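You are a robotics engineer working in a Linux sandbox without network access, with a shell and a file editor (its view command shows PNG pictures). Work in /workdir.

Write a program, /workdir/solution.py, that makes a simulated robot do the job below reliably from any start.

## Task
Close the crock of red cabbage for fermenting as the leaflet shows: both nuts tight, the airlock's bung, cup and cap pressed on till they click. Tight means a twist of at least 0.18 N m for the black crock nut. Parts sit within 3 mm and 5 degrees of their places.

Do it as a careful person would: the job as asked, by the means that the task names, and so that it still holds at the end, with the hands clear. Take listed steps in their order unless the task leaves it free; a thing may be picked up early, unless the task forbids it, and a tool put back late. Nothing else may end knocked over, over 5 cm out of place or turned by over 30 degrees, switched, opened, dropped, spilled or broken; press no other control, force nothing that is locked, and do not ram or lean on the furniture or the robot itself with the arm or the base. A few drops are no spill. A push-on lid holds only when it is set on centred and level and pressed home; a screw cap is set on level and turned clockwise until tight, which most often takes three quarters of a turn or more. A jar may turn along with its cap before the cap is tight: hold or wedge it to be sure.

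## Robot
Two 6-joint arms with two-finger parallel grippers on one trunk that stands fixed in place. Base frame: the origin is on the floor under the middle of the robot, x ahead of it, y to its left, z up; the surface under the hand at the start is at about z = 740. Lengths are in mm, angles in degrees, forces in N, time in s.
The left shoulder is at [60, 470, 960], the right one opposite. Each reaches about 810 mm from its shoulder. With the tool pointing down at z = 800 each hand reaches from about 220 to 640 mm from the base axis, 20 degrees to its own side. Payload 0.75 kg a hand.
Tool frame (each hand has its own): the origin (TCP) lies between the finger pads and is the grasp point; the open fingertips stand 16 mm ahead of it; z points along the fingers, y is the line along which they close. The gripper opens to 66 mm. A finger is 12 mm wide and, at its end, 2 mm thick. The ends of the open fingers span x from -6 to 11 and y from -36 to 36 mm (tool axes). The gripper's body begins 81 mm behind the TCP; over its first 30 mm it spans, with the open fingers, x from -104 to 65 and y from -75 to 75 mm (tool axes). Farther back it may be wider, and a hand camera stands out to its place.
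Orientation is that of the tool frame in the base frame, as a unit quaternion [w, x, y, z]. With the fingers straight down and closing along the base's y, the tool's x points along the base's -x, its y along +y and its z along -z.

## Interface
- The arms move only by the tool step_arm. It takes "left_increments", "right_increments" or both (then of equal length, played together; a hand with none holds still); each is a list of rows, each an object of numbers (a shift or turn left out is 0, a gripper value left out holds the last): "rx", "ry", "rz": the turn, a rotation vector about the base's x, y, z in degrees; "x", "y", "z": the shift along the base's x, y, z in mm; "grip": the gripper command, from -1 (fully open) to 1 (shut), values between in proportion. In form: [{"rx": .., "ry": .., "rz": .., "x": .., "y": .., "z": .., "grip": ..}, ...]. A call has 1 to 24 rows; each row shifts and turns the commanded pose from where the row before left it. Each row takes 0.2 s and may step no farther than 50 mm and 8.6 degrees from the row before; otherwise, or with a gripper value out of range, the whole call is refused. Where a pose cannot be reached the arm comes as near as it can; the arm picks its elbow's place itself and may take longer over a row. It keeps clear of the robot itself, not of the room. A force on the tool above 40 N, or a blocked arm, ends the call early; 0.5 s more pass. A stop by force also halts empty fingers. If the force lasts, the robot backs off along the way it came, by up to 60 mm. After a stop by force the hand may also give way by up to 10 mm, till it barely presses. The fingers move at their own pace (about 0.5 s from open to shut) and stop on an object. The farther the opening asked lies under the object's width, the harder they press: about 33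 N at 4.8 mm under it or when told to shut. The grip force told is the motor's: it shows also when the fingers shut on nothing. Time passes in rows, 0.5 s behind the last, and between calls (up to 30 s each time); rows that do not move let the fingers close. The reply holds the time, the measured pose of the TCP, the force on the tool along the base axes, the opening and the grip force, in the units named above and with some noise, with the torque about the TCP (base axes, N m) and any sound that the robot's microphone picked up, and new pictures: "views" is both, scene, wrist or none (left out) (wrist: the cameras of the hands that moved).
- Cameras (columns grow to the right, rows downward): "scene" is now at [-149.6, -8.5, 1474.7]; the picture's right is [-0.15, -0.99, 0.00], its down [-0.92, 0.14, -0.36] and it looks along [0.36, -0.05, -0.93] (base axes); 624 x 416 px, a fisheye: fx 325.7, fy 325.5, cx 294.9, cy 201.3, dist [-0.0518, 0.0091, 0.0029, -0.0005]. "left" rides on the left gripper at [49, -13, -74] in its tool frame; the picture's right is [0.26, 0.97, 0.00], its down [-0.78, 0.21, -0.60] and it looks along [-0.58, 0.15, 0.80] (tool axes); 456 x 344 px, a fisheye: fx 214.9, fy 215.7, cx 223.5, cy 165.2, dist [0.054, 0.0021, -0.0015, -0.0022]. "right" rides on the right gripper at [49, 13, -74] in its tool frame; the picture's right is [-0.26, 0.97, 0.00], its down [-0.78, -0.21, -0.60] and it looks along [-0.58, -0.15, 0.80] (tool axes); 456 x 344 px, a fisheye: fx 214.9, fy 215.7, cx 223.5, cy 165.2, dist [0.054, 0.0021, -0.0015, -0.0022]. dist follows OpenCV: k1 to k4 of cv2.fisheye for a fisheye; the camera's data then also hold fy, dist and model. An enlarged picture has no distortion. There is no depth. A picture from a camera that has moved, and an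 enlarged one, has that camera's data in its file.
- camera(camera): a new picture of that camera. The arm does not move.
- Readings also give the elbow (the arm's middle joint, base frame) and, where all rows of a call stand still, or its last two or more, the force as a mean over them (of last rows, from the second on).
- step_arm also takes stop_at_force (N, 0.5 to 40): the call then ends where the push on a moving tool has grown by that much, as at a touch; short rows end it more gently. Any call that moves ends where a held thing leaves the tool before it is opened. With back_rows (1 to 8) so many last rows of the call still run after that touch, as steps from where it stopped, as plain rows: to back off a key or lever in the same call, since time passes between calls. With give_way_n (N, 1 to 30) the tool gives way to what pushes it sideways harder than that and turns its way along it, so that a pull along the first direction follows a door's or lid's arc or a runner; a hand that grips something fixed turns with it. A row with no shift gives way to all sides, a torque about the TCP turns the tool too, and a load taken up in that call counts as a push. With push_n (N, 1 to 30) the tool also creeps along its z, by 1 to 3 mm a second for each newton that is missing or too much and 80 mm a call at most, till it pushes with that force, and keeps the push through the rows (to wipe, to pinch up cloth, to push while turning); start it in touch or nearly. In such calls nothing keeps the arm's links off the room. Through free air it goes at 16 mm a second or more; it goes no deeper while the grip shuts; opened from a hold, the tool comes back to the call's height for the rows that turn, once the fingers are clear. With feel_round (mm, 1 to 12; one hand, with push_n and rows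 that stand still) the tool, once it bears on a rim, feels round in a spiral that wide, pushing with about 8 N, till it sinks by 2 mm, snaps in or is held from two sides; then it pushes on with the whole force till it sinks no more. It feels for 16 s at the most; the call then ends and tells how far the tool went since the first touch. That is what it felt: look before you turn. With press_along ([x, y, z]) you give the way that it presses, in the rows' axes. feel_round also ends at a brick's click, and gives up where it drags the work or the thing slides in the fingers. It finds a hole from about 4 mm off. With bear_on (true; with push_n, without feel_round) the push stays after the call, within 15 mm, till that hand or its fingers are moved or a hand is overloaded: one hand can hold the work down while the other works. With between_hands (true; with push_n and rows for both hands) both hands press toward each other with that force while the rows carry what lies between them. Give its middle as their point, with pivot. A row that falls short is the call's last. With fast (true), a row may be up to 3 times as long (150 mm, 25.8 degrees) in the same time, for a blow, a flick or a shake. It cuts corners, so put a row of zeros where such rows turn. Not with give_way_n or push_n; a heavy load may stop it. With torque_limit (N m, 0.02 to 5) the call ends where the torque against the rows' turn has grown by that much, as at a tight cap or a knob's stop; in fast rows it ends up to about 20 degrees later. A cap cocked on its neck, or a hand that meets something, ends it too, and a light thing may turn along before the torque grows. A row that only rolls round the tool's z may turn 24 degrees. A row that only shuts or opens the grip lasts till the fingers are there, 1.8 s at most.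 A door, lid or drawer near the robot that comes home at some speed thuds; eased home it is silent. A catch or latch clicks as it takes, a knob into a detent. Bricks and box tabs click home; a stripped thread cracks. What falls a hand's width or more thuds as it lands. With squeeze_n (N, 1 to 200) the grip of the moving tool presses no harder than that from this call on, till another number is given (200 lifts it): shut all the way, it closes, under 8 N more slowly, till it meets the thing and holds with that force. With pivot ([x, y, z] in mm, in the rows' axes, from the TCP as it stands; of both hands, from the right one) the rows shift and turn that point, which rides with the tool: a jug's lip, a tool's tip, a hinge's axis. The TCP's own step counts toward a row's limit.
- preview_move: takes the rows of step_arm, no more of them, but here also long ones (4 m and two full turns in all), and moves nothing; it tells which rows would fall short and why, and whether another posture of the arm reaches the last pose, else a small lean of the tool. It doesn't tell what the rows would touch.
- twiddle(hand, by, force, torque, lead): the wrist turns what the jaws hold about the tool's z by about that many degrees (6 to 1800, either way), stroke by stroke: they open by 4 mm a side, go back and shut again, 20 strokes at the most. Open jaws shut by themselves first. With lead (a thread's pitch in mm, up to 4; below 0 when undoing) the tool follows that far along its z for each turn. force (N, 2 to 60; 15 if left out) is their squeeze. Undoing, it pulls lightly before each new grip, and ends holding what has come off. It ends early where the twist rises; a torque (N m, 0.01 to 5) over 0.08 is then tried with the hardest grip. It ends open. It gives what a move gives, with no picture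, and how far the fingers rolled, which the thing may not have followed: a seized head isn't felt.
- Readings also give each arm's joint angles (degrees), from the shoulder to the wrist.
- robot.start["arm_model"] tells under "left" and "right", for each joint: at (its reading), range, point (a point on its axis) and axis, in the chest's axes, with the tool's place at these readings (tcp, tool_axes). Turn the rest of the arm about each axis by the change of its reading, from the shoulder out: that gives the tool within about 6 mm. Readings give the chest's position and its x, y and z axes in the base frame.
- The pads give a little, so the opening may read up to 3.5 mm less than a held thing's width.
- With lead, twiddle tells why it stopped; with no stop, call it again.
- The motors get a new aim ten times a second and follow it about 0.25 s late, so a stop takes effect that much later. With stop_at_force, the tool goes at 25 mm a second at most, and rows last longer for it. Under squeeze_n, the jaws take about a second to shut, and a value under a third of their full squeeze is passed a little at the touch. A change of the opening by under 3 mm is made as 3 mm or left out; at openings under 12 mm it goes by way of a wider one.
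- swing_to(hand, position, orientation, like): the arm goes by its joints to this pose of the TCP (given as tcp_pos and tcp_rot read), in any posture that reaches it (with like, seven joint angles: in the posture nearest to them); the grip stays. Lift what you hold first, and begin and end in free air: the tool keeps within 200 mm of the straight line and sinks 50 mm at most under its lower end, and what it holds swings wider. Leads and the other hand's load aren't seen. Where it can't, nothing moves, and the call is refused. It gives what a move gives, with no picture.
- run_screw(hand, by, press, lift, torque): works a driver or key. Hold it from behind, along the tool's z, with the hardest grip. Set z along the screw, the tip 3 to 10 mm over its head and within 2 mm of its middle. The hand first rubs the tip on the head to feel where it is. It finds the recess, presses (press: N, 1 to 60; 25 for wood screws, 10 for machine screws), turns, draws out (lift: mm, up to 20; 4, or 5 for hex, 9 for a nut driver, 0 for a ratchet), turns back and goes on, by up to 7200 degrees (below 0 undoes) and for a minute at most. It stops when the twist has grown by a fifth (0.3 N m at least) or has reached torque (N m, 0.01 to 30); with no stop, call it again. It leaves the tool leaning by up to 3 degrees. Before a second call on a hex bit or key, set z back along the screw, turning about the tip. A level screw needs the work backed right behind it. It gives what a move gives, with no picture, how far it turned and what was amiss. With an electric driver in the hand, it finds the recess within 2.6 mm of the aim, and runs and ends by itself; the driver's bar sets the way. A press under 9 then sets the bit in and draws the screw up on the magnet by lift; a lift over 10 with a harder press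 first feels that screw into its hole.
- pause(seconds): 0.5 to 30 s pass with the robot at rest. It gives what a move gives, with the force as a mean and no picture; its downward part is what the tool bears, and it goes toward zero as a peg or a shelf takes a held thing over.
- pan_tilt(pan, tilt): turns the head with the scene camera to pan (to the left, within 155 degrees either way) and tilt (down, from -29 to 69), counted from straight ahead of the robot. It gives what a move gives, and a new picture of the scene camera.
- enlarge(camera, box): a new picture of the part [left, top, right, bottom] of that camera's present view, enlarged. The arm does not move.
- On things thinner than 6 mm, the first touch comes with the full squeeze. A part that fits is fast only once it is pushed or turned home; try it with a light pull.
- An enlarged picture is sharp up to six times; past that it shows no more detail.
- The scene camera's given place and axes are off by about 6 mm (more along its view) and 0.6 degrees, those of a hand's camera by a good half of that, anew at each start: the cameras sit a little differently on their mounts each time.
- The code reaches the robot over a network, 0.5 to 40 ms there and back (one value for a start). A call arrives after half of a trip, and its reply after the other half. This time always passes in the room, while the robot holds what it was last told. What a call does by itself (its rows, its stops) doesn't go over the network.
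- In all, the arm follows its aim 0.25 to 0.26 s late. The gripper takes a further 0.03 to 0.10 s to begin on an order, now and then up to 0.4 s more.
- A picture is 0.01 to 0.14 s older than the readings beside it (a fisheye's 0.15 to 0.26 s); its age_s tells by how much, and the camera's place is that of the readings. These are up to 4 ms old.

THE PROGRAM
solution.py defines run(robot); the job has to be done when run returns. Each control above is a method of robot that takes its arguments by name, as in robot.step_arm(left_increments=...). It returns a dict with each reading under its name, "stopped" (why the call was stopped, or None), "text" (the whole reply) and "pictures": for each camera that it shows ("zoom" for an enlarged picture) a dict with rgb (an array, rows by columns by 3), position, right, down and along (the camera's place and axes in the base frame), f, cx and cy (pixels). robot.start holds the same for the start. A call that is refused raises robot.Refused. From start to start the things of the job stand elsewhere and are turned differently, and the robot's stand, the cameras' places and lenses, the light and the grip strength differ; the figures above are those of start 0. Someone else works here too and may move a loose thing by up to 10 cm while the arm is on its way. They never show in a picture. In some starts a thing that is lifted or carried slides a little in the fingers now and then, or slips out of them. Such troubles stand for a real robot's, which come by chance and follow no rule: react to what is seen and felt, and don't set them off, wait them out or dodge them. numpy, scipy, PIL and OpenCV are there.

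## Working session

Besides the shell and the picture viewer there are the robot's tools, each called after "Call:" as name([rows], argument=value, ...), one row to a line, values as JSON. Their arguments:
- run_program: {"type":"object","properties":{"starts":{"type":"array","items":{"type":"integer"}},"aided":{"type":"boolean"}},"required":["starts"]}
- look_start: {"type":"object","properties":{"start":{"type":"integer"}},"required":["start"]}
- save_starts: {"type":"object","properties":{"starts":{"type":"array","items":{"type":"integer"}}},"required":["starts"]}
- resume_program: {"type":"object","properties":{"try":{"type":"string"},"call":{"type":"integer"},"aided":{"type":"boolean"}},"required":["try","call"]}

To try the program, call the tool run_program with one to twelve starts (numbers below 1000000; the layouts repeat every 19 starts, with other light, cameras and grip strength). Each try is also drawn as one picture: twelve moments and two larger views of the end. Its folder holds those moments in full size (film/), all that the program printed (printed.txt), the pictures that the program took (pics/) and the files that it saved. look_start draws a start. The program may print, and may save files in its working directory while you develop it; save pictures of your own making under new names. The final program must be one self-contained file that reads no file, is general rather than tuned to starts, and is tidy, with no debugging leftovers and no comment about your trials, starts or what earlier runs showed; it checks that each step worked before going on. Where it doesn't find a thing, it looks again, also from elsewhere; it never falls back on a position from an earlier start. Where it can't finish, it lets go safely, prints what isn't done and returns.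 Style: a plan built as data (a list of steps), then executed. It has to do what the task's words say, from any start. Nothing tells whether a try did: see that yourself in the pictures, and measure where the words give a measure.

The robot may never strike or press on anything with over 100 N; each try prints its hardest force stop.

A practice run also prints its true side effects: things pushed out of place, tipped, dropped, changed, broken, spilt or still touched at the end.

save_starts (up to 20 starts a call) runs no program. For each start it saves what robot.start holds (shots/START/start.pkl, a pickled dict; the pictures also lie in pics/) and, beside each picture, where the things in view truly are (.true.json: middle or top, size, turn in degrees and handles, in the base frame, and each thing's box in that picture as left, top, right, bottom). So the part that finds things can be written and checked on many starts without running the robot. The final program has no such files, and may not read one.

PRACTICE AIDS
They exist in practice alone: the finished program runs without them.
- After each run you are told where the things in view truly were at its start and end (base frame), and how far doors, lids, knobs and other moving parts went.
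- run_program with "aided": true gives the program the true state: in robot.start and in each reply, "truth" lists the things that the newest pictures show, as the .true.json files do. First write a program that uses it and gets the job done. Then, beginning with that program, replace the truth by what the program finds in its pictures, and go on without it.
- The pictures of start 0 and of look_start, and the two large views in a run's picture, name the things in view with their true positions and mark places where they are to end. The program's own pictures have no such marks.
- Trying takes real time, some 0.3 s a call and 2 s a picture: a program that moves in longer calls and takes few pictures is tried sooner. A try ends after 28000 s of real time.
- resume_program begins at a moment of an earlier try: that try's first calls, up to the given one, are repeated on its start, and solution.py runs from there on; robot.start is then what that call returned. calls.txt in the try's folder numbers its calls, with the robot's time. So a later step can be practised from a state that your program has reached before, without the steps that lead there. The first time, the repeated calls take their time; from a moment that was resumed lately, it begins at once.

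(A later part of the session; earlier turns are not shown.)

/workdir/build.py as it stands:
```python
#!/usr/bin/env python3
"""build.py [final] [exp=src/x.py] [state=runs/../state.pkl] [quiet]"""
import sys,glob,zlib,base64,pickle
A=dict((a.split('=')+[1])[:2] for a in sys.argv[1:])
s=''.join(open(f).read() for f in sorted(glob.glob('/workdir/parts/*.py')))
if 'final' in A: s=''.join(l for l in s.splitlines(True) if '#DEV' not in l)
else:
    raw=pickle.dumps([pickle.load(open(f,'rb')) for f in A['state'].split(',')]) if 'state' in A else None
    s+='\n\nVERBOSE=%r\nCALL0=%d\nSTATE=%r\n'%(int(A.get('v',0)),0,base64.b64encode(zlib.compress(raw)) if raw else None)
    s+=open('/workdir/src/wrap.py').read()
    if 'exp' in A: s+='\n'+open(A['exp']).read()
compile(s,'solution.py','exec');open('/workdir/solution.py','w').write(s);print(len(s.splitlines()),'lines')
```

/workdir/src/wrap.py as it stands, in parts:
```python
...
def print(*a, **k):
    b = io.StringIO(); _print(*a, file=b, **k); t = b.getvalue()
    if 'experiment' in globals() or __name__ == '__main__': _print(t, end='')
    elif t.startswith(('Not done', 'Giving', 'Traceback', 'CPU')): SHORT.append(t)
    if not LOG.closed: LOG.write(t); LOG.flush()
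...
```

Call:
resume_program(try="041_start18", call=1442, aided=true)

```text
start 18: the program ran to its end; ended at 1688 s after 6 calls; force stops 0; side effects: none; picture: runs/042_start18/film.png
truly, at the start (base frame, mm): red cabbage crock middle [522.0, 6.0, 806.0], turned -89.0 degrees; cabbage press middle [368.0, 311.0, 761.0], turned 119.0 degrees; crock weight middle [327.0, 156.0, 752.0], turned 173.0 degrees; crock gasket middle [558.0, 252.0, 744.0], turned -90.0 degrees; crock lid middle [547.0, -226.0, 754.0], turned 2.0 degrees; airlock float middle [391.0, -197.0, 759.0], turned -87.0 degrees; black crock nut middle [359.0, 90.0, 749.0], turned 173.0 degrees; black crock nut middle [325.0, 17.0, 749.0], turned -82.0 degrees; airlock bung middle [400.0, -42.0, 752.0], turned 111.0 degrees; airlock cup middle [318.0, -56.0, 760.0], turned -143.0 degrees; airlock cap middle [342.0, -270.0, 750.0], turned 166.0 degrees; airlock holder middle [360.0, -125.0, 750.0], turned -90.0 degrees; fermenting crock leaflet middle [732.0, 17.0, 943.0], turned -88.0 degrees; light switch rocker middle [834.0, -200.0, 1193.0], turned to 7.0 degrees (shut -7.0, open 7.0)
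truly, at the end (base frame, mm): red cabbage crock middle [519.0, 6.0, 806.0], turned -92.0 degrees; cabbage press middle [519.0, 5.0, 816.0], turned 30.0 degrees; crock weight middle [518.0, 6.0, 812.0], turned -124.0 degrees; crock gasket middle [518.0, 7.0, 844.0], turned -160.0 degrees; crock lid middle [518.0, 8.0, 863.0], turned 88.0 degrees; airlock float middle [516.0, 8.0, 920.0], turned -163.0 degrees; black crock nut middle [515.0, -89.0, 868.0], turned -179.0 degrees; black crock nut middle [522.0, 101.0, 868.0], turned -153.0 degrees; airlock bung middle [518.0, 7.0, 877.0], turned 89.0 degrees; airlock cup middle [517.0, 7.0, 904.0], turned -93.0 degrees; airlock cap middle [517.0, 6.0, 936.0], turned -101.0 degrees; fermenting crock leaflet middle [732.0, 17.0, 943.0], turned -88.0 degrees; airlock holder middle [360.0, -125.0, 750.0], turned -90.0 degrees
truly, parts that move: light switch rocker turns from -7 (shut) to 7 (open) degrees: 7 at the start, 7 to 7 on the way, 7 at the end
42 [516.8, -2.8, 946.4] [4.3, 6.3, 1.9] 45.2 20.4 [('cap', [517.0, 7.0, 936.0], 1), ('bung', [518.0, 7.0, 877.0], 1)]
46 [516.4, -3.1, 945.9] [-4.7, -5.5, -3.1] 46.2 0.3 [('cap', [517.0, 6.0, 936.0], 1), ('bung', [518.0, 7.0, 877.0], 1)]
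49.5 [516.5, -3.4, 945.9] [-0.2, -1.6, -0.5] 49.2 0.2 [('cap', [517.0, 6.0, 936.0], 1), ('bung', [518.0, 7.0, 877.0], 1)]
53 [516.0, -3.0, 945.9] [-1.3, 0.2, -0.7] 53.2 0.1 [('cap', [517.0, 6.0, 936.0], 1), ('bung', [518.0, 7.0, 877.0], 1)]
57 [516.6, -3.5, 945.9] [-0.1, -0.4, 0.0] 57.2 0.1 [('cap', [517.0, 6.0, 936.0], 1), ('bung', [518.0, 7.0, 877.0], 1)]
66 [516.1, -3.1, 945.9] [0.2, 0.1, -0.3] 66.0 0.1 [('cap', [517.0, 6.0, 936.0], 1), ('bung', [518.0, 7.0, 877.0], 1)]
CPU 1 s
```

```bash
cd /workdir && cat > src/x1.py <<'EOF'
def experiment(robot):
    def go(ws):
        r = robot.step_arm(right_increments=[row for w in ws for row in ({'grip': 1 - w / 33}, {'x': 0})])
        T = {t['name'].split()[-1]: t for t in r.get('truth') or []}
        print(ws, r['t'], r['right_tcp_pos'], r['right_force'], r['right_gripper_width'], r['right_grip_force'], [(k, T[k]['centre'], T[k]['tilt']) for k in ('cap', 'bung') if k in T])
    go((42.2, 46.2, 50.2, 66))
EOF
python3 build.py exp=src/x1.py
```

```text
1969 lines
```

Call:
resume_program(try="041_start18", call=1442, aided=true)

```text
start 18: the program ran to its end; ended at 1684 s after 1 calls; force stops 0; side effects: none; picture: runs/043_start18/film.png
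truly, at the start (base frame, mm): red cabbage crock middle [522.0, 6.0, 806.0], turned -89.0 degrees; cabbage press middle [368.0, 311.0, 761.0], turned 119.0 degrees; crock weight middle [327.0, 156.0, 752.0], turned 173.0 degrees; crock gasket middle [558.0, 252.0, 744.0], turned -90.0 degrees; crock lid middle [547.0, -226.0, 754.0], turned 2.0 degrees; airlock float middle [391.0, -197.0, 759.0], turned -87.0 degrees; black crock nut middle [359.0, 90.0, 749.0], turned 173.0 degrees; black crock nut middle [325.0, 17.0, 749.0], turned -82.0 degrees; airlock bung middle [400.0, -42.0, 752.0], turned 111.0 degrees; airlock cup middle [318.0, -56.0, 760.0], turned -143.0 degrees; airlock cap middle [342.0, -270.0, 750.0], turned 166.0 degrees; airlock holder middle [360.0, -125.0, 750.0], turned -90.0 degrees; fermenting crock leaflet middle [732.0, 17.0, 943.0], turned -88.0 degrees; light switch rocker middle [834.0, -200.0, 1193.0], turned to 7.0 degrees (shut -7.0, open 7.0)
truly, at the end (base frame, mm): red cabbage crock middle [519.0, 6.0, 806.0], turned -92.0 degrees; crock gasket middle [518.0, 7.0, 844.0], turned -160.0 degrees; crock lid middle [518.0, 8.0, 863.0], turned 88.0 degrees; airlock float middle [516.0, 8.0, 920.0], turned -163.0 degrees; black crock nut middle [515.0, -89.0, 868.0], turned -179.0 degrees; black crock nut middle [522.0, 101.0, 868.0], turned -153.0 degrees; airlock bung middle [518.0, 7.0, 877.0], turned 89.0 degrees; airlock cup middle [517.0, 7.0, 904.0], turned -93.0 degrees; airlock cap middle [517.0, 6.0, 936.0], turned -101.0 degrees; fermenting crock leaflet middle [732.0, 17.0, 943.0], turned -88.0 degrees; airlock holder middle [360.0, -125.0, 750.0], turned -90.0 degrees
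truly, parts that move: light switch rocker turns from -7 (shut) to 7 (open) degrees: 7 at the start, 7 to 7 on the way, 7 at the end
(42.2, 46.2, 50.2, 66) 1684.2 [516.6, -2.9, 946.0] [-0.6, 0.5, -0.5] 66.0 0.0 [('cap', [517.0, 6.0, 936.0], 1), ('bung', [518.0, 7.0, 877.0], 1)]
CPU 1 s
```

```bash
cd /workdir && ls && wc -l parts/*.py && cat build.py && cat parts/a_geom.py parts/b_shapes.py
```

```text
build.py
cmdlog.py
dev.py
lg.py
mont.py
moved.py
off.py
old
parts
pics
py
refit.py
replay.py
runs
sec.sh
shots
solution.py
src
start0
steps.py
sub.py
t1.py
t2.py
t3.py
t4.py
tmp
  152 parts/a_geom.py
  210 parts/b_shapes.py
  183 parts/c_vision.py
  178 parts/d_belief.py
  247 parts/e_sight.py
  272 parts/f_arm.py
  127 parts/g_choose.py
  112 parts/g_wind.py
  326 parts/h_work.py
   15 parts/z_run.py
 1822 total
#!/usr/bin/env python3
"""build.py [final] [exp=src/x.py] [state=runs/../state.pkl] [quiet]"""
import sys,glob,zlib,base64,pickle
A=dict((a.split('=')+[1])[:2] for a in sys.argv[1:])
s=''.join(open(f).read() for f in sorted(glob.glob('/workdir/parts/*.py')))
if 'final' in A: s=''.join(l for l in s.splitlines(True) if '#DEV' not in l)
else:
    raw=pickle.dumps([pickle.load(open(f,'rb')) for f in A['state'].split(',')]) if 'state' in A else None
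    s+='\n\nVERBOSE=%r\nCALL0=%d\nSTATE=%r\n'%(int(A.get('v',0)),0,base64.b64encode(zlib.compress(raw)) if raw else None)
    s+=open('/workdir/src/wrap.py').read()
    if 'exp' in A: s+='\n'+open(A['exp']).read()
compile(s,'solution.py','exec');open('/workdir/solution.py','w').write(s);print(len(s.splitlines()),'lines')
"""Closes the crock of red cabbage as its leaflet shows.

Known shapes are fitted to the edges in the pictures. One Kalman filter holds where the things are and how far
the arms and cameras truly lie from their readings. Lengths are in mm, angles in degrees, forces in N.
"""
import re
from collections import namedtuple
from functools import partial
from itertools import product

import cv2
import numpy as np
from numpy.linalg import inv, norm
from scipy.interpolate import interp1d
from scipy.spatial import ConvexHull, cKDTree
from scipy.spatial.transform import Rotation

TABLE = 740.0
SIDES = {'left': 1, 'right': -1}


class Trouble(Exception):
    """A step went wrong in a way that another try may mend."""


# ---------------------------------------------------------------- Poses (4 x 4 matrices)

def unit(v):
    return v / np.maximum(norm(v, axis=-1, keepdims=True), 1e-12)


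def pose(R=np.eye(3), p=(0, 0, 0)):
    T = np.eye(4)
    T[:3, :3], T[:3, 3] = R, p
    return T


def shift(x=0., y=0., z=0.):
    return pose(p=(x, y, z))


def turn(axis, angle):
    c, s = np.cos(np.radians(angle)), np.sin(np.radians(angle))
    i, j = {'x': (1, 2), 'y': (2, 0), 'z': (0, 1)}[axis]
    T = np.eye(4)
    T[i, i], T[i, j], T[j, i], T[j, j] = c, -s, s, c
    return T


def carry(T, X):
    return np.asarray(X, float) @ T[:3, :3].T + T[:3, 3]


def nudge(d):
    """The motion with shift d[:3] and rotation vector d[3:]."""
    return pose(cv2.Rodrigues(np.radians(d[3:6]))[0], d[:3])


def difference(A, B):
    """Shift and rotation vector from A to B, in the base's axes."""
    return np.r_[B[:3, 3] - A[:3, 3], Rotation.from_matrix(B[:3, :3] @ A[:3, :3].T).as_rotvec(degrees=True)]


def displaced(A, d):
    return pose(nudge(d)[:3, :3] @ A[:3, :3], A[:3, 3] + d[:3])


def between(A, B, share):
    return displaced(A, difference(A, B) * share)


def passed_on(T):
    """Maps a nudge of a frame to the nudge of another frame that rides on it at T."""
    back = T[:3, :3].T
    return np.block([[back, back @ np.radians(np.cross(np.eye(3), T[:3, 3]).T)], [np.zeros((3, 3)), back]])


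def angle(a, b):
    return np.degrees(np.arccos(np.clip(unit(np.asarray(a, float)) @ unit(np.asarray(b, float)), -1, 1)))


def heading(v):
    return np.degrees(np.arctan2(v[1], v[0]))


def pointing(azimuth, lean):
    """The tool pointing down, then leant so that its fingers point toward the azimuth."""
    return turn('z', azimuth) @ turn('y', 180 - lean)


# ---------------------------------------------------------------- The arm's six joints

LINKS = (('z', (0, 0, 0), 0), ('y', (0, 0, 0), 0), ('y', (59.55, 0, 300), -90),
         ('x', (300, 0, 0), 0), ('y', (0, 0, 0), 0), ('x', (0, 0, 0), 0))
FLANGE = shift(x=200) @ turn('y', 90)
MASSES = ((1, 0.79, (42, 0, 210)), (2, 0.32, (105, 0, 0)), (3, 0.41, (-50, 0, 0)), (4, 0.12, (47, 0, 0)),
          (5, 0.68, (108, 0, 22)))


def shoulder(side):
    return np.array([60., 470 * SIDES[side], 960])


def links(side, q):
    frames = [shift(*shoulder(side))]
    for (axis, offset, zero), value in zip(LINKS, q):
        frames.append(frames[-1] @ shift(*offset) @ turn(axis, value + zero))
    return frames[1:]


def forward(side, q):
    return links(side, q)[-1] @ FLANGE


def rates(frames, point):
    """How a point of the hand shifts and turns for a degree of each joint (6 x 6, base axes)."""
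    axes = np.array([T[:3, 'xyz'.index(link[0])] for T, link in zip(frames, LINKS)])
    return np.c_[np.radians(np.cross(axes, point - np.array([T[:3, 3] for T in frames]))), axes].T


def weight_torques(frames, load):
    torques = np.zeros(6)
    for last, mass, centre in MASSES + ((5, load, (205, 0, 0)),):
        torques[:last + 1] -= 0.562 * mass * rates(frames, carry(frames[last], centre))[2, :last + 1]
    return torques


def joints(side, T):
    """The joint angles for one tool pose or many, elbow up; an elbow of 11.2 is stretched out."""
    R, upper, crook = T[..., :3, :3], np.hypot(59.55, 300), np.arctan2(59.55, 300)
    w = T[..., :3, 3] - 200 * R[..., 2] - shoulder(side)
    waist, far = np.arctan2(w[..., 1], w[..., 0]), np.clip(norm(w, axis=-1), 10, upper + 300 - 1e-6)
    rise = np.arcsin(w[..., 2] / norm(w, axis=-1)) + np.arccos((upper ** 2 + far ** 2 - 300 ** 2) / (2 * upper * far))
    lift = np.pi / 2 - crook - rise
    elbow = np.pi + crook - np.arccos((upper ** 2 + 300 ** 2 - far ** 2) / (600 * upper))
    forearm = Rotation.from_euler('ZY', np.stack([waist, lift + elbow - np.pi / 2], -1)).as_matrix()
    M = forearm.swapaxes(-1, -2) @ R @ FLANGE[:3, :3].T
    return np.degrees(np.stack([waist, lift, elbow, np.arctan2(M[..., 1, 0], -M[..., 2, 0]),
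                                np.arccos(np.clip(M[..., 0, 0], -1, 1)), np.arctan2(M[..., 0, 1], M[..., 0, 2])], -1))


LOWEST = np.array([-100, -70, 27, -125, 14, -160])
HIGHEST = np.array([100, 66, 160, 125, 118, 160])
EASY = np.array([20, 15, 25, 50, 20, 50])


def strain(q):
    """0 for an easy posture, growing toward the joints' limits, infinite past them."""
    room = np.minimum(q - LOWEST, HIGHEST - q) / EASY
    return np.where(room.min(-1) < 0, np.inf, (np.maximum(1 - room, 0) ** 2).sum(-1))


# ---------------------------------------------------------------- Shapes

# Materials: their colours and speckle, and how they stand out from the table in their features.
ANY, STEEL, WHITE, BLACK, RED, BLUE, WOOD, BRINE, STONE, CLEAR = range(10)
COLOURS = np.array([[85, 105, 65, 0], [85, 105, 65, 0], [225, 212, 185, 0], [32, 30, 28, 0], [190, 50, 22, 0],
                    [45, 95, 150, 0], [195, 145, 75, 0], [80, 52, 32, 0], [110, 100, 85, 1], [170, 164, 146, 0]])
ON_GREEN = np.array([[0, 0, 0, 0], [0, 0, 0, 0], [1.2, 0, 2, 0], [-1.3, 0, 0, 0], [0, 2.5, 0, 0],
                     [0, -1.8, 2.2, 0], [0.25, 4, -1.5, 0], [0, 4, 0, 0], [0, 3, 3, 0.3], [1.2, 0, 2, 0]])


def circle(count, phase=0.):
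    a = np.linspace(0, 2 * np.pi, count, endpoint=False) + phase
    return np.c_[np.cos(a), np.sin(a), 0 * a]


def along(a, b, step):
    return np.linspace(a, b, int(np.ceil(norm(b - a) / step)) + 1)


class Lathe:
    """A turned body. The profile (r, z) runs outward, up and inward again; creases are corners seen face on."""

    def __init__(self, profile, look=ANY, creases=(), at=(0, 0), solid=True, drawn=True):
        self.v, self.at = np.array(profile, float), np.array([*at, 0.])
        self.look, self.creases, self.solid, self.drawn = look, creases, solid, drawn
        self.d = np.diff(self.v, axis=0)
        self.n = unit(self.d)[:, ::-1] * [1, -1]

    def points(self, step):
        rings = np.concatenate([along(a, b, step)[1:] for a, b in zip(self.v, self.v[1:]) if norm(b - a) > 1.2])
        return np.concatenate([circle(int(6.3 * r / step) + 4, z) * r + [0, 0, z] for r, z in rings]) + self.at

    def edges(self, eye, step):
        """Yields the points, tangents, normals and looks of the edges that face the eye."""
        eye = eye - self.at
        for i in range(1, len(self.v) - 1):
            (r, z), n0, n1 = self.v[i], self.n[i - 1], self.n[i]
            out = circle(int(np.clip(6.3 * r / step, 20, 200)), i)
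            X, T = out * r + [0, 0, z], out[:, [1, 0, 2]] * [-1, 1, 0]
            N0, N1 = out * n0[0] + [0, 0, n0[1]], out * n1[0] + [0, 0, n1[1]]
            seen0, seen1 = (N0 * (eye - X)).sum(1) > 0, (N1 * (eye - X)).sum(1) > 0
            if n0[0] * n1[1] - n0[1] * n1[0] > 0:
                k = seen0 != seen1
                yield X[k] + self.at, T[k], (N0 + N1)[k], self.look
            if i in self.creases:
                k = seen0 & seen1
                yield X[k] + self.at, T[k], (N0 + N1)[k], ANY
        for (r, z), d, n in zip(self.v, self.d, self.n):
            if n[0] < 0.7 or d[1] < 2.5:
                continue
            grazing = (r - n[1] * (eye[2] - z) / n[0]) / max(np.hypot(*eye[:2]), 1e-6)
            if abs(grazing) < 0.98:
                count = max(1, int(d[1] / step))
                t = (np.arange(count)[:, None] + 0.5) / count
                for a in np.arctan2(eye[1], eye[0]) + np.arccos(grazing) * np.array([1, -1]):
                    out = np.array([np.cos(a), np.sin(a), 0])
                    T = out * d[0] + [0, 0, d[1]]
                    yield (out * r + [0, 0, z] + t * T + self.at, unit(T) + 0 * t,
                           out * n[0] + [0, 0, n[1]] + 0 * t, self.look)

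    def hides(self, X, eye):
        hit = np.zeros(len(X), bool)
        if not self.solid:
            return hit
        D, far, X = unit(eye - X), norm(eye - X, axis=1)[:, None], X - self.at
        dd, xd, xx = [(a[:, :2] * b[:, :2]).sum(1)[:, None] for a, b in ((D, D), (X, D), (X, X))]
        rise = np.where(self.d[:, 1] == 0, 1e-4, self.d[:, 1])
        r0, r1 = self.v[:-1, 0] + self.d[:, 0] / rise * (X[:, 2:] - self.v[:-1, 1]), self.d[:, 0] / rise * D[:, 2:]
        a, b, c = dd - r1 * r1 + 1e-12, xd - r0 * r1, xx - r0 * r0
        square = b * b - a * c
        for sign in (1, -1):
            t = (-b + sign * np.sqrt(np.maximum(square, 0))) / a
            share = (X[:, 2:] + t * D[:, 2:] - self.v[:-1, 1]) / rise
            hit |= ((square > 0) & (t > 0.5) & (t < far) & (share > 0) & (share < 1)).any(1)
        return hit


class Block:
    """A convex body, given by its corners. Its edges count only beyond a radius."""
    solid = True

    def __init__(self, corners, look=BLACK, beyond=np.inf):
        self.v, self.look, self.beyond, self.drawn = np.array(corners, float), look, beyond, beyond < np.inf
        hull = ConvexHull(self.v)
        self.planes = np.unique(hull.equations.round(6), axis=0)
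        self.faces, self.sides = hull.simplices, []
        for f, near in enumerate(hull.neighbors):
            for g in near[near > f]:
                n0, n1 = hull.equations[f, :3], hull.equations[g, :3]
                if n0 @ n1 < 0.99999:
                    i, j = set(hull.simplices[f]) & set(hull.simplices[g])
                    self.sides.append((self.v[i], self.v[j], n0, n1))

    def points(self, step):
        X = np.concatenate([along(p, q, step / 2) for a, b, c in self.v[self.faces]
                            for p, q in np.linspace([a, a], [b, c], int(2 * np.ptp(self.v, axis=0).max() / step) + 2)])
        return np.r_[self.v, X[np.unique((X / step).round(), axis=0, return_index=True)[1]]]

    def distance(self, X):
        return (X @ self.planes[:, :3].T + self.planes[:, 3]).max(-1)

    def edges(self, eye, step):
        for a, b, n0, n1 in self.sides:
            count = int(norm(b - a) / step)
            if count and (n0 @ (eye - a) > 0) != (n1 @ (eye - a) > 0):
                X = a + (np.arange(count)[:, None] + 0.5) / count * (b - a)
                X = X[norm(X[:, :2], axis=1) >= self.beyond]
                yield X, unit(b - a) + 0 * X, n0 + n1 + 0 * X, self.look

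    def hides(self, X, eye):
        gap, rate = X @ self.planes[:, :3].T + self.planes[:, 3], unit(eye - X) @ self.planes[:, :3].T
        t = -gap / np.where(np.abs(rate) < 1e-9, 1e-9, rate)
        enter, leave = np.where(rate < 0, t, 0).max(1), np.where(rate >= 0, t, 1e9).min(1)
        return (leave > enter + 0.05) & (leave > 0.5) & (enter < norm(eye - X, axis=1))


class Placed:
    """A body at the pose T."""

    def __init__(self, body, T, drawn):
        self.body, self.T, self.back, self.look, self.drawn = body, T, inv(T), body.look, body.drawn and drawn

    def edges(self, eye, step):
        for X, tangents, normals, look in self.body.edges(carry(self.back, eye), step):
            yield carry(self.T, X), tangents @ self.back[:3, :3], normals @ self.back[:3, :3], look

    def hides(self, X, eye):
        return self.body.hides(carry(self.back, X), carry(self.back, eye))


def box(x, y, z, look=BLACK, beyond=np.inf):
    return Block(list(product(x, y, z)), look, beyond)


def ring(inner, outer, height, chamfer):
    return [(inner, 0), (outer - chamfer, 0), (outer, chamfer), (outer, height - chamfer),
            (outer - chamfer, height), (inner, height), (inner, 0), (inner + 0.1, 0)]


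def fingers(width):
    """Both fingers at this opening, in the tool's frame: tip, shank and foot of each."""
    def section(z, sign):
        t = (16 - z) / 61
        return list(product((-1.85 - 21.8 * t, 8.1 + 11.9 * t),
                            sign * (width / 2 + np.array([6 * t, 1.7 + 27.3 * t])), [z]))
    return [body for sign in (1, -1) for body in (
        Block(section(16, sign) + section(-16, sign), beyond=0), Block(section(-15, sign) + section(-47, sign)),
        box((-24, 30), sign * (width / 2 + np.array([5, 30])), (-84, -46)))]


HAND_BODY = [box((-26, 32), (-76, 76), (-114, -81)), box((-105, -55), (-23, 23), (-140, -90)),
             box((-60, 25), (-25, 25), (-145, -110)), box((30, 63), (-25, 25), (-92, -62)),
             box((-24, 24), (-30, 30), (-230, -140))]
FOREARM = box((0, 300), (-32, 32), (-28, 28))
ROBOT_DECK = box((-300, 180), (-640, 640), (TABLE, 836))

# mark: a telling patch: its colour against the table's, its inner and outer radius, and its height.
# period: the turn that changes nothing (0: any). rests, props: its tilts when lying free, and when held up by something.
# A grip has a width, a depth between the fingertips, heights to choose from, and a distance from the axis. The jaws
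# may shut by `give` more than the width. Heights past the second are good only for a move on the table.
Grip = namedtuple('Grip', 'width depth heights offset give soft', defaults=(0, 6, False))
Kind = namedtuple('Kind', 'shape mark grip mass period rests props', defaults=(None, 0.01, 0, (0,), ()))
STUD = 95.2
KINDS = {
    'leaflet': Kind(
        [Block([(x, y + t, z) for x, (y, z), t in product((-210, 210), ((-97, 76), (51, 333.5)), (0, 1))], WHITE, 0),
         box((-186, 186), (-106, 60), (0, 68), WOOD)],
        ((0.75, 0.17, 0.17), 0, 170, 200), period=360),
    'crock': Kind(
        [Lathe([(0, 0), (70, 0), (73, 3), (73, 92.5)], BRINE, drawn=False),
         Lathe([(61.05, 90), (61.05, 50), (0, 50)], BRINE, drawn=False),
         Lathe([(72, 92.5), (77.9, 92.5), (78.1, 92.8), (78.1, 100.5), (77.9, 100.7), (64.7, 100.7), (64.7, 106.2),
                (64.2, 106.7), (61.1, 106.7), (61.05, 106.6), (61.05, 90), (61.05, 89)], WHITE, (10,)),
         *[box((s * 68, s * 106), (-8.5, 8.5), (76.8, 87.5), STEEL, 79) for s in (1, -1)],
         *[Lathe([(3, 87.5), (3, 131.2), (1.8, 132.7), (0, 132.7)], STEEL, at=(s * STUD, 0)) for s in (1, -1)]],
        ((0.54, 0.21, 0.05), 61, 78, 102), period=180),
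    'lid': Kind(
        [Lathe([(12.2, 0), (76.55, 0), (78, 1.45), (78, 9.55), (76.55, 11), (22.9, 11)], WOOD),
         Lathe([(22.9, 11), (22.9, 27.25), (22.15, 28), (12.2, 28), (12.2, 0)], WOOD, (3,)),
         *[box((s * 70, s * 110), (-13.9, 13.9), (0, 10), WOOD, 79) for s in (1, -1)],
         *[Lathe([(6, 10.05), (3.9, 10.05), (3.9, 0)], ANY, (1,), (s * STUD, 0), False) for s in (1, -1)]],
        ((0.2, 0.37, -0.2), 0, 78, 10), Grip(46, 7, (21,)), 0.15, 180),
    'press': Kind(
        [Lathe(ring(0, 58, 5.07, 0.5)[:6], WHITE), Lathe([(8.9, 5.07), (8.9, 40), (6.9, 42), (0, 42)], WHITE)],
        ((0.58, 0.17, 0.16), 0, 58, 5), Grip(18, 8, (28, 34)), 0.06),
    'gasket': Kind([Lathe(ring(67, 76.9, 8.6, 0.5), RED)], ((-0.25, 0.9, -0.54), 66, 78, 6), Grip(10, 3, (7,), 72), 0.04),
    'weight': Kind([Lathe(ring(10.7, 27, 24, 1.8)[:7], STONE)], ((0.08, 0.18, 0.17), 0, 30, 16), Grip(54, 8, (14,)), 0.12,
                   rests=(0, 90)),
    'cap': Kind([Lathe([(0, 0), (23, 0), (23, 19), (21, 21), (0, 21)], RED)], ((-0.43, 1.47, 0), 0, 25, 14),
                Grip(46, 7, (13,)), rests=(0, 90)),
    'bung': Kind(
        [Lathe([(5.3, 0), (10.05, 0), (10.4, 0.35), (10.4, 13.1), (16.6, 13.1), (17, 13.5), (17, 23.6), (16.6, 24),
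                (5.3, 24), (5.3, 0)], BLUE, (8,))],
        ((-0.09, -0.42, 0.64), 0, 18, 18), Grip(34, 4, (21.5,), give=12, soft=True), rests=(0, 64, 180)),
    'nut': Kind(
        [Lathe([(3.4, 0), (7.8, 0), (7.8, 5.9), (13.7, 5.9), (14.7, 6.9), (14.7, 17), (13.7, 18), (3.4, 18),
                (3.4, 0)], BLACK, (7,))],
        ((-0.8, 0.21, 0.19), 0, 16, 13), Grip(29.5, 6, (12, 13, 8)), rests=(0, 90, 180)),
    'float': Kind([Lathe([(0, 0), (11, 0), (11, 35.5), (8.5, 38), (0, 38)], WHITE, (3,))], ((0.52, 0.16, 0.16), 0, 15, 20),
                  Grip(22, 4, (34,)), rests=(0, 90)),
    'cup': Kind(
        [Lathe([(0, 0), (3.4, 0), (4.9, 1.3), (4.9, 16), (19, 16), (19, 49), (22, 49), (22, 52), (19, 52), (19, 59.1),
                (18.2, 60), (16.8, 60), (16.8, 20), (0, 20)], CLEAR), Lathe([(5, 20), (5, 62), (0, 62)], CLEAR, drawn=False)],
        ((0.5, 0.11, 0.2), 0, 25, 28), Grip(41, 7, (38, 28, 51), give=9), rests=(85, 180), props=(0, 98)),
    'holder': Kind([box((-24, 24), (-24, 24), (0, 21), WOOD, 0),
                    Lathe([(8, 21.05), (5.8, 21.05), (5.8, 5)], ANY, (1,), solid=False)],
                   ((0.2, 0.37, -0.2), 0, 28, 14), period=90),
}
```

```bash
cd /workdir && cat parts/c_vision.py parts/d_belief.py
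```

```text
# ---------------------------------------------------------------- Fitting shapes to pictures

def features(pixels):
    """Log brightness, red - green, blue - green, and speckle."""
    red, green, blue, speckle = np.moveaxis(pixels, -1, 0)
    total = red + green + blue + 30
    return np.stack([np.log(total), (red - green) / total, (blue - green) / total, speckle], -1)


def speckle_of(rgb):
    corners = cv2.cornerMinEigenVal(np.log(cv2.GaussianBlur(rgb, (0, 0), 1).sum(-1) + 30), 7)
    speckle = np.clip((np.sqrt(np.abs(corners)) - 0.012) / 0.028, 0, 1)
    return cv2.GaussianBlur(cv2.erode(cv2.dilate(speckle, np.ones((5, 5))), np.ones((9, 9))), (0, 0), 1)


def contrasts():
    """The weights for a change of features that tell each material from each other one behind it."""
    gap = features(COLOURS)[:, None] - features(COLOURS)
    weights = gap / np.square([0.7, 0.06, 0.06, 0.4])
    weights /= (weights * gap).sum(-1, keepdims=True) + 1e-9
    weights[:, [ANY, STEEL]], weights[[ANY, STEEL]] = ON_GREEN[:, None], 0
    return weights


CONTRAST = contrasts()


def strength(change, contrast):
    """How much a change of features, from outside to inside, looks like the edge. With no contrast, any does."""
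    signed = np.maximum((change * contrast[:, None]).sum(-1), 0)
    return np.where(contrast.any(1)[:, None], signed, norm(change * [0.9, 2.5, 2.5, 0], axis=-1))


def camera_pose(data):
    axes = np.array([data['right'], data['down'], data['along']]).T
    return pose(Rotation.from_matrix(axes).as_matrix(), data['position'])


def fisheye_pixel(lens, X):
    off = np.arctan2(norm(X[:, :2], axis=1), X[:, 2])[:, None]
    bent = off * (1 + lens['dist'][0] * off ** 2 + lens['dist'][1] * off ** 4)
    return unit(X[:, :2]) * bent * lens['f'] + [lens['cx'], lens['cy']]


def sample(image, uv):
    uv = np.clip(uv, -9, 9999).astype(np.float32)
    return cv2.remap(image, uv[..., 0], uv[..., 1], cv2.INTER_LINEAR, borderMode=cv2.BORDER_REPLICATE)


class Picture:
    """An enlarged picture; T is the camera's pose as the robot tells it."""

    def __init__(self, data):
        self.rgb, self.T = np.asarray(data['rgb'], np.float32), camera_pose(data)
        self.f, self.c = data['f'], np.array([data['cx'], data['cy']]) - 0.5
        self.pixels = np.dstack([self.rgb, speckle_of(self.rgb)])
        self.size, self.slopes = np.array(self.rgb.shape[1::-1]), {}

    def slope(self, blur):
        if blur not in self.slopes:
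            F = cv2.GaussianBlur(features(cv2.GaussianBlur(self.pixels, (0, 0), 0.8)), (0, 0), blur)
            self.slopes[blur] = [2.5 * blur * np.gradient(F, axis=k) for k in (1, 0)]
        return self.slopes[blur]

    def pixel(self, X):
        return X[..., :2] / np.maximum(X[..., 2:], 1e-3) * self.f + self.c

    def shows(self, uv):
        return ((uv > 3) & (uv < self.size - 4)).all(-1)


class Outline:
    """The edge points of a shape that a picture should show; `where` is the shape's pose in the camera."""

    def __init__(self, pic, shape, where, others):
        eye = inv(where)[:3, 3]
        step = np.clip(7 * norm(eye) / pic.f, 0.8, 12)
        found = [e for body in shape if body.drawn for e in body.edges(eye, step)]
        X, T, N = [np.concatenate([e[i] for e in found] + [np.zeros((0, 3))]) for i in range(3)]
        look = np.concatenate([np.full(len(e[0]), e[3]) for e in found] + [np.zeros(0, int)])
        out = unit(np.cross(T, eye - X))
        out *= np.sign((out * N).sum(1, keepdims=True) + 1e-9)
        P = carry(where, X)
        keep = (P[:, 2] > 15) & pic.shows(pic.pixel(P))
        for body in shape:
            keep[keep] = ~body.hides((X + 0.12 * out)[keep], eye)
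        for other, at in others:
            back = inv(at)
            for body in other:
                keep[keep] = ~body.hides(carry(back @ where, (X + 0.3 * out)[keep]), back[:3, 3])
        beyond = (X + 0.7 * out + 300 * unit(X + 0.7 * out - eye))[keep]
        behind = np.full(len(beyond), ANY)
        for other, at in [*others, (shape, where)]:
            back = inv(at)
            for body in other:
                behind[body.hides(carry(back @ where, beyond), back[:3, 3])] = body.look
        self.pic, self.X, self.uv, self.look = pic, X[keep], pic.pixel(P[keep]), look[keep]
        self.contrast = CONTRAST[self.look, behind]
        self.worth = np.where(self.contrast.any(1) | (self.look == STEEL), 1, np.where(self.look == ANY, 0.25, 0.1))
        self.t = unit(pic.pixel(carry(where, (X + 0.05 * T)[keep])) - self.uv)
        self.n = self.t[:, ::-1] * [1, -1]
        self.n *= np.sign(((pic.pixel(carry(where, (X + 0.05 * out)[keep])) - self.uv) * self.n).sum(1, keepdims=True))

    def moved(self, where):
        """How far each point moves across its edge (pixels) when the shape stands at `where`."""
        return ((self.pic.pixel(carry(where, self.X)) - self.uv) * self.n).sum(1)

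    def rates(self, where):
        return np.array([self.moved(where @ nudge(d)) - self.moved(where) for d in np.eye(6) * 0.01]).T / 0.01

    def score(self, where, nudges, blur):
        """For each of many nudges, how well the edge points would lie on edges."""
        k = np.linspace(0, len(self.X) - 1, min(110, len(self.X))).astype(int)
        R = where[:3, :3] @ Rotation.from_rotvec(nudges[:, 3:], degrees=True).as_matrix()
        uv = self.pic.pixel(self.X[k] @ R.swapaxes(1, 2) + carry(where, nudges[:, :3])[:, None]).swapaxes(0, 1)
        gx, gy = [sample(g, uv) for g in self.pic.slope(blur)]
        power = strength(-gx * self.n[k, :1, None] - gy * self.n[k, 1:, None], self.contrast[k])
        return np.average(np.where(self.pic.shows(uv), power / (power + 0.3), 0.15), 0, self.worth[k])

    def search(self, reach):
        """Finds, across each edge point, up to three likely edges within `reach` pixels."""
        s = np.arange(-reach - 3, reach + 4)
        line = self.uv[:, None] + s[:, None] * self.n[:, None]
        pixels = sum(sample(self.pic.pixels, line + k * self.t[:, None]) for k in (-2, -0.7, 0.7, 2)) / 4
        F, rgb = features(pixels), pixels[..., :3]
        power = strength(F[:, :-4] + F[:, 1:-3] - F[:, 3:-1] - F[:, 4:], self.contrast) / 2
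        sharp = norm(rgb[:, :-4] + 2 * rgb[:, 1:-3] - 2 * rgb[:, 3:-1] - rgb[:, 4:], axis=-1)
        sharp = np.where((self.look == STONE)[:, None], 400 * power, sharp)
        a, b, c = sharp[:, :-2], sharp[:, 1:-1], sharp[:, 2:]
        power = np.where((b > a) & (b >= c) & (b > 12), power[:, 1:-1], 0)
        best = np.argsort(-power, 1)[:, :3]
        rows = np.arange(len(best))[:, None]
        self.offset = (s[3:-3] + (a - c) / np.minimum(2 * (a - 2 * b + c), -1e-6))[rows, best]
        self.trust = np.clip((power[rows, best] - 0.04) / 0.2, 0, 1)

    def match(self, where, slack):
        """The misses (pixels) to the likeliest edges, and their weights."""
        miss = self.offset - self.moved(where)[:, None]
        weight = self.trust / (1 + (miss / slack / np.where(self.look == STONE, 2, 1)[:, None]) ** 2) ** 2
        rows, best = np.arange(len(miss)), weight.argmax(1)
        return miss[rows, best], weight[rows, best]


Fit = namedtuple('Fit', 'quality support nudge info outline')
NO_FIT = Fit(0., 0., np.zeros(6), np.zeros((6, 6)), None)
FEWEST_POINTS = 14


def rough_fit(outline, where, S):
    """A random search, ever finer, for the nudge within the covariance S that puts the outline on edges."""
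    A = outline.rates(where)
    spread = np.sqrt(((A @ S) * A).sum(1).max())
    size = np.ptp(outline.uv, axis=0).max()
    draw, root = np.random.default_rng(0), np.linalg.cholesky(S)
    seeds, scale, count = np.zeros((1, 6)), 1.3, int(np.clip(spread ** 2 * 8, 300, 3000))
    while spread * scale > 2:
        blur = float(np.clip(np.round(min(spread * scale / 3, size / 12)), 1.5, 7))
        tried = np.r_[seeds, np.repeat(seeds, count, 0) + draw.normal(size=(len(seeds) * count, 6)) * scale]
        score = outline.score(where, tried @ root.T, blur) - 0.002 * (tried ** 2).sum(1)
        seeds, scale, count = tried[np.argsort(-score)[:8]], scale * 0.4, 45
    return root @ seeds[0]


def fit_shape(pic, shape, where, S, others=()):
    """Fits a shape whose pose in the camera is `where`, with covariance S. The quality runs from 0 to 1."""
    outline = Outline(pic, shape, where, others)
    if len(outline.X) < FEWEST_POINTS:
        return NO_FIT
    y, prior = rough_fit(outline, where, S), inv(S)
    for reach, slacks in ((9, (5, 3.5, 2.5)), (5, (2.5, 1.8, 1.5, 1.5))):
        outline = Outline(pic, shape, where @ nudge(y), others)
        if len(outline.X) < FEWEST_POINTS:
            return NO_FIT
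        outline.search(reach)
        A = outline.rates(where @ nudge(y))
        for slack in slacks:
            miss, weight = outline.match(where @ nudge(y), slack)
            info = A.T @ (A * weight[:, None])
            y = y + np.linalg.solve(info + prior, A.T @ (weight * miss) - prior @ y)
    support = weight @ outline.worth
    return Fit(support / (outline.worth.sum() + 3), support, y, info, outline)


# ---------------------------------------------------------------- What is believed, and how surely

class Belief:
    """The joint covariance of all frames' errors. Each frame takes up its own corrections."""

    def __init__(self):
        self.P, self.frames = np.zeros((0, 0)), []

    def enter(self, frame, sigma):
        frame.belief, frame.index = self, len(self.P) + np.arange(len(sigma))
        self.P = np.pad(self.P, (0, len(sigma)))
        self.P[frame.index, frame.index] = np.square(sigma)
        self.frames.append(frame)

    def fade(self, index, kept, added):
        self.P[index] *= kept
        self.P[:, index] *= kept
        self.P[np.ix_(index, index)] += added

    def correct(self, H, S, y, info):
        """Takes in that H x, of covariance S, is best put at y, given news of the weight `info`."""
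        cross = self.P @ H.T
        step = cross @ np.linalg.solve(S, y)
        self.P -= cross @ info @ np.linalg.solve(np.eye(6) + S @ info, cross.T)
        self.P = (self.P + self.P.T) / 2
        for frame in self.frames:
            frame.absorb(step[frame.index])


class Frame:
    """A pose on a parent frame, or in the room."""

    def __init__(self, belief, local, sigma, parent=None):
        self.local, self.parent = local, parent
        belief.enter(self, sigma)

    @property
    def T(self):
        return self.local if self.parent is None else self.parent.T @ self.local

    def absorb(self, step):
        self.local = self.local @ nudge(step)

    def jacobian(self):
        J = np.zeros((6, len(self.belief.P)))
        J[:, self.index] = np.eye(6)
        return J if self.parent is None else J + passed_on(self.local) @ self.parent.jacobian()

    def seen_from(self, other):
        """This frame's pose in the other, and how that hangs on the errors."""
        if other is None:
            return self.T, self.jacobian()
        local = inv(other.T) @ self.T
        return local, self.jacobian() - passed_on(local) @ other.jacobian()

    def attach(self, parent):
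        self.local, J = self.seen_from(parent)
        self.parent, P = parent, self.belief.P
        P[self.index] = J @ P
        P[:, self.index] = P @ J.T

    def spin(self, yaw):
        """Turns the frame about its own z axis, along with its errors."""
        self.local, P = self.local @ turn('z', yaw), self.belief.P
        P[self.index] = passed_on(turn('z', yaw)) @ P[self.index]
        P[:, self.index] = P[:, self.index] @ passed_on(turn('z', yaw)).T

    def doubt(self, sigma):
        """The covariance, in this frame's axes, of shifts and turns with these spreads about the base's axes."""
        R = np.kron(np.eye(2), self.T[:3, :3])
        return R.T @ np.diag(np.square(sigma)) @ R

    def loosen(self, sigma):
        self.belief.fade(self.index, 1, self.doubt(sigma))

    def put(self, local, sigma, parent=None):
        self.local, self.parent = local, parent
        self.belief.fade(self.index, 0, self.doubt(sigma))


class HandFrame:
    """Where a hand truly is, given its readings."""
    SPREAD = np.r_[1, 1, 1, 3, 3, 4,                # the joints' offsets
                   0, 0.2, 0.3, 1, 1, 0,            # their sag, for each N m
                   [0.004] * 6,                     # the scale of their readings
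                   1.5, 1.5, 1.5, 0.2, 0.2, 0.2,    # the place of the shoulder
                   0.8, 0.8, 0.8, 0.2, 0.2, 0.2]    # a rest that changes along the way
    MIDDLE = np.array([0, 30, 70, 0, 60, 0])

    def __init__(self, belief, side, read):
        self.side, self.read, self.load, self.errors = side, read, 0., np.zeros(30)
        belief.enter(self, self.SPREAD)
        self.absorb(0)

    def chain(self, read):
        q = joints(self.side, read)
        terms = np.array([np.ones(6), weight_torques(links(self.side, q), self.load), q - self.MIDDLE])
        at = shift(*shoulder(self.side))
        base = at @ nudge(self.errors[18:24]) @ inv(at)
        return [base @ T for T in links(self.side, q + (terms * self.errors[:18].reshape(3, 6)).sum(0))], terms

    def true(self, read):
        return self.chain(read)[0][-1] @ FLANGE @ nudge(self.errors[24:])

    def reading_for(self, T):
        read = T @ inv(self.T) @ self.read
        for _ in range(3):
            read = read @ inv(self.true(read)) @ T
        return read

    def absorb(self, step):
        self.errors = self.errors + step
        self.T = self.true(self.read)

    def take_reading(self, read):
        d = difference(self.read, read)
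        kept = np.exp(-(norm(d[:3]) + 3 * norm(d[3:])) / 200)
        self.belief.fade(self.index[24:], kept, np.diag((1 - kept ** 2) * self.SPREAD[24:] ** 2))
        self.read = read
        self.absorb(np.r_[np.zeros(24), (kept - 1) * self.errors[24:]])

    def jacobian(self):
        frames, terms = self.chain(self.read)
        by_joint = np.kron(np.eye(2), self.T[:3, :3].T) @ rates(frames, self.T[:3, 3])
        J = np.zeros((6, len(self.belief.P)))
        J[:, self.index] = np.hstack([by_joint * t for t in terms]
                                     + [passed_on(shift(*-shoulder(self.side)) @ self.T), np.eye(6)])
        return J


class Thing(Frame):
    def __init__(self, belief, name, kind):
        super().__init__(belief, np.eye(4), np.zeros(6))
        self.name, self.kind, self.known = name, kind, False
        step = np.clip(max(np.abs(body.v).max() for body in kind.shape) / 16, 4, 20)
        self.cloud = np.concatenate([body.points(step) for body in kind.shape if body.solid])
        self.middle = np.array([0, 0, self.cloud[:, 2].max() / 2])
        self.radius = norm(self.cloud - self.middle, axis=1).max()
        self.lying = next((tilt for tilt in kind.rests if tilt % 180), 0)

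    @property
    def root(self):
        """The lowest thing of the stack that it is part of."""
        return self.parent.root if isinstance(self.parent, Thing) else self

    @property
    def stack(self):
        """The thing and all that lies on it, from the bottom up."""
        riders = [frame for frame in self.belief.frames if isinstance(frame, Thing) and frame.parent is self]
        return sorted([self] + [thing for rider in riders for thing in rider.stack], key=lambda thing: thing.T[2, 3])

    def shape(self, company):
        """Its bodies and those of other things, as one. What lies deep inside it has no edges."""
        return self.kind.shape + [Placed(body, T, thing.root is not self or T[2, 3] > self.kind.mark[3] - 20)
                                  for thing in company if thing is not self
                                  for T in [inv(self.T) @ thing.T] for body in thing.kind.shape]

    @property
    def mark(self):
        """The mark of the topmost thing of its stack that covers it."""
        top = [thing for thing in self.stack if thing.kind.mark[2] >= self.kind.mark[2]][-1]
        return (*top.kind.mark[:3], top.kind.mark[3] + top.T[2, 3] - self.T[2, 3])

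    @property
    def centre(self):
        return carry(self.T, self.middle)

    @property
    def tilt(self):
        return angle(self.T[:3, 2], (0, 0, 1))

    def resting(self, xy, tilt=0, yaw=0):
        """Its pose on the table, with its middle over xy."""
        T = turn('z', yaw) @ turn('y', tilt) @ shift(*-self.middle)
        low = min(carry(T, self.cloud)[:, 2].min(), carry(T, [0, 0, 0])[2])
        return shift(*xy[:2], TABLE - low) @ T
```

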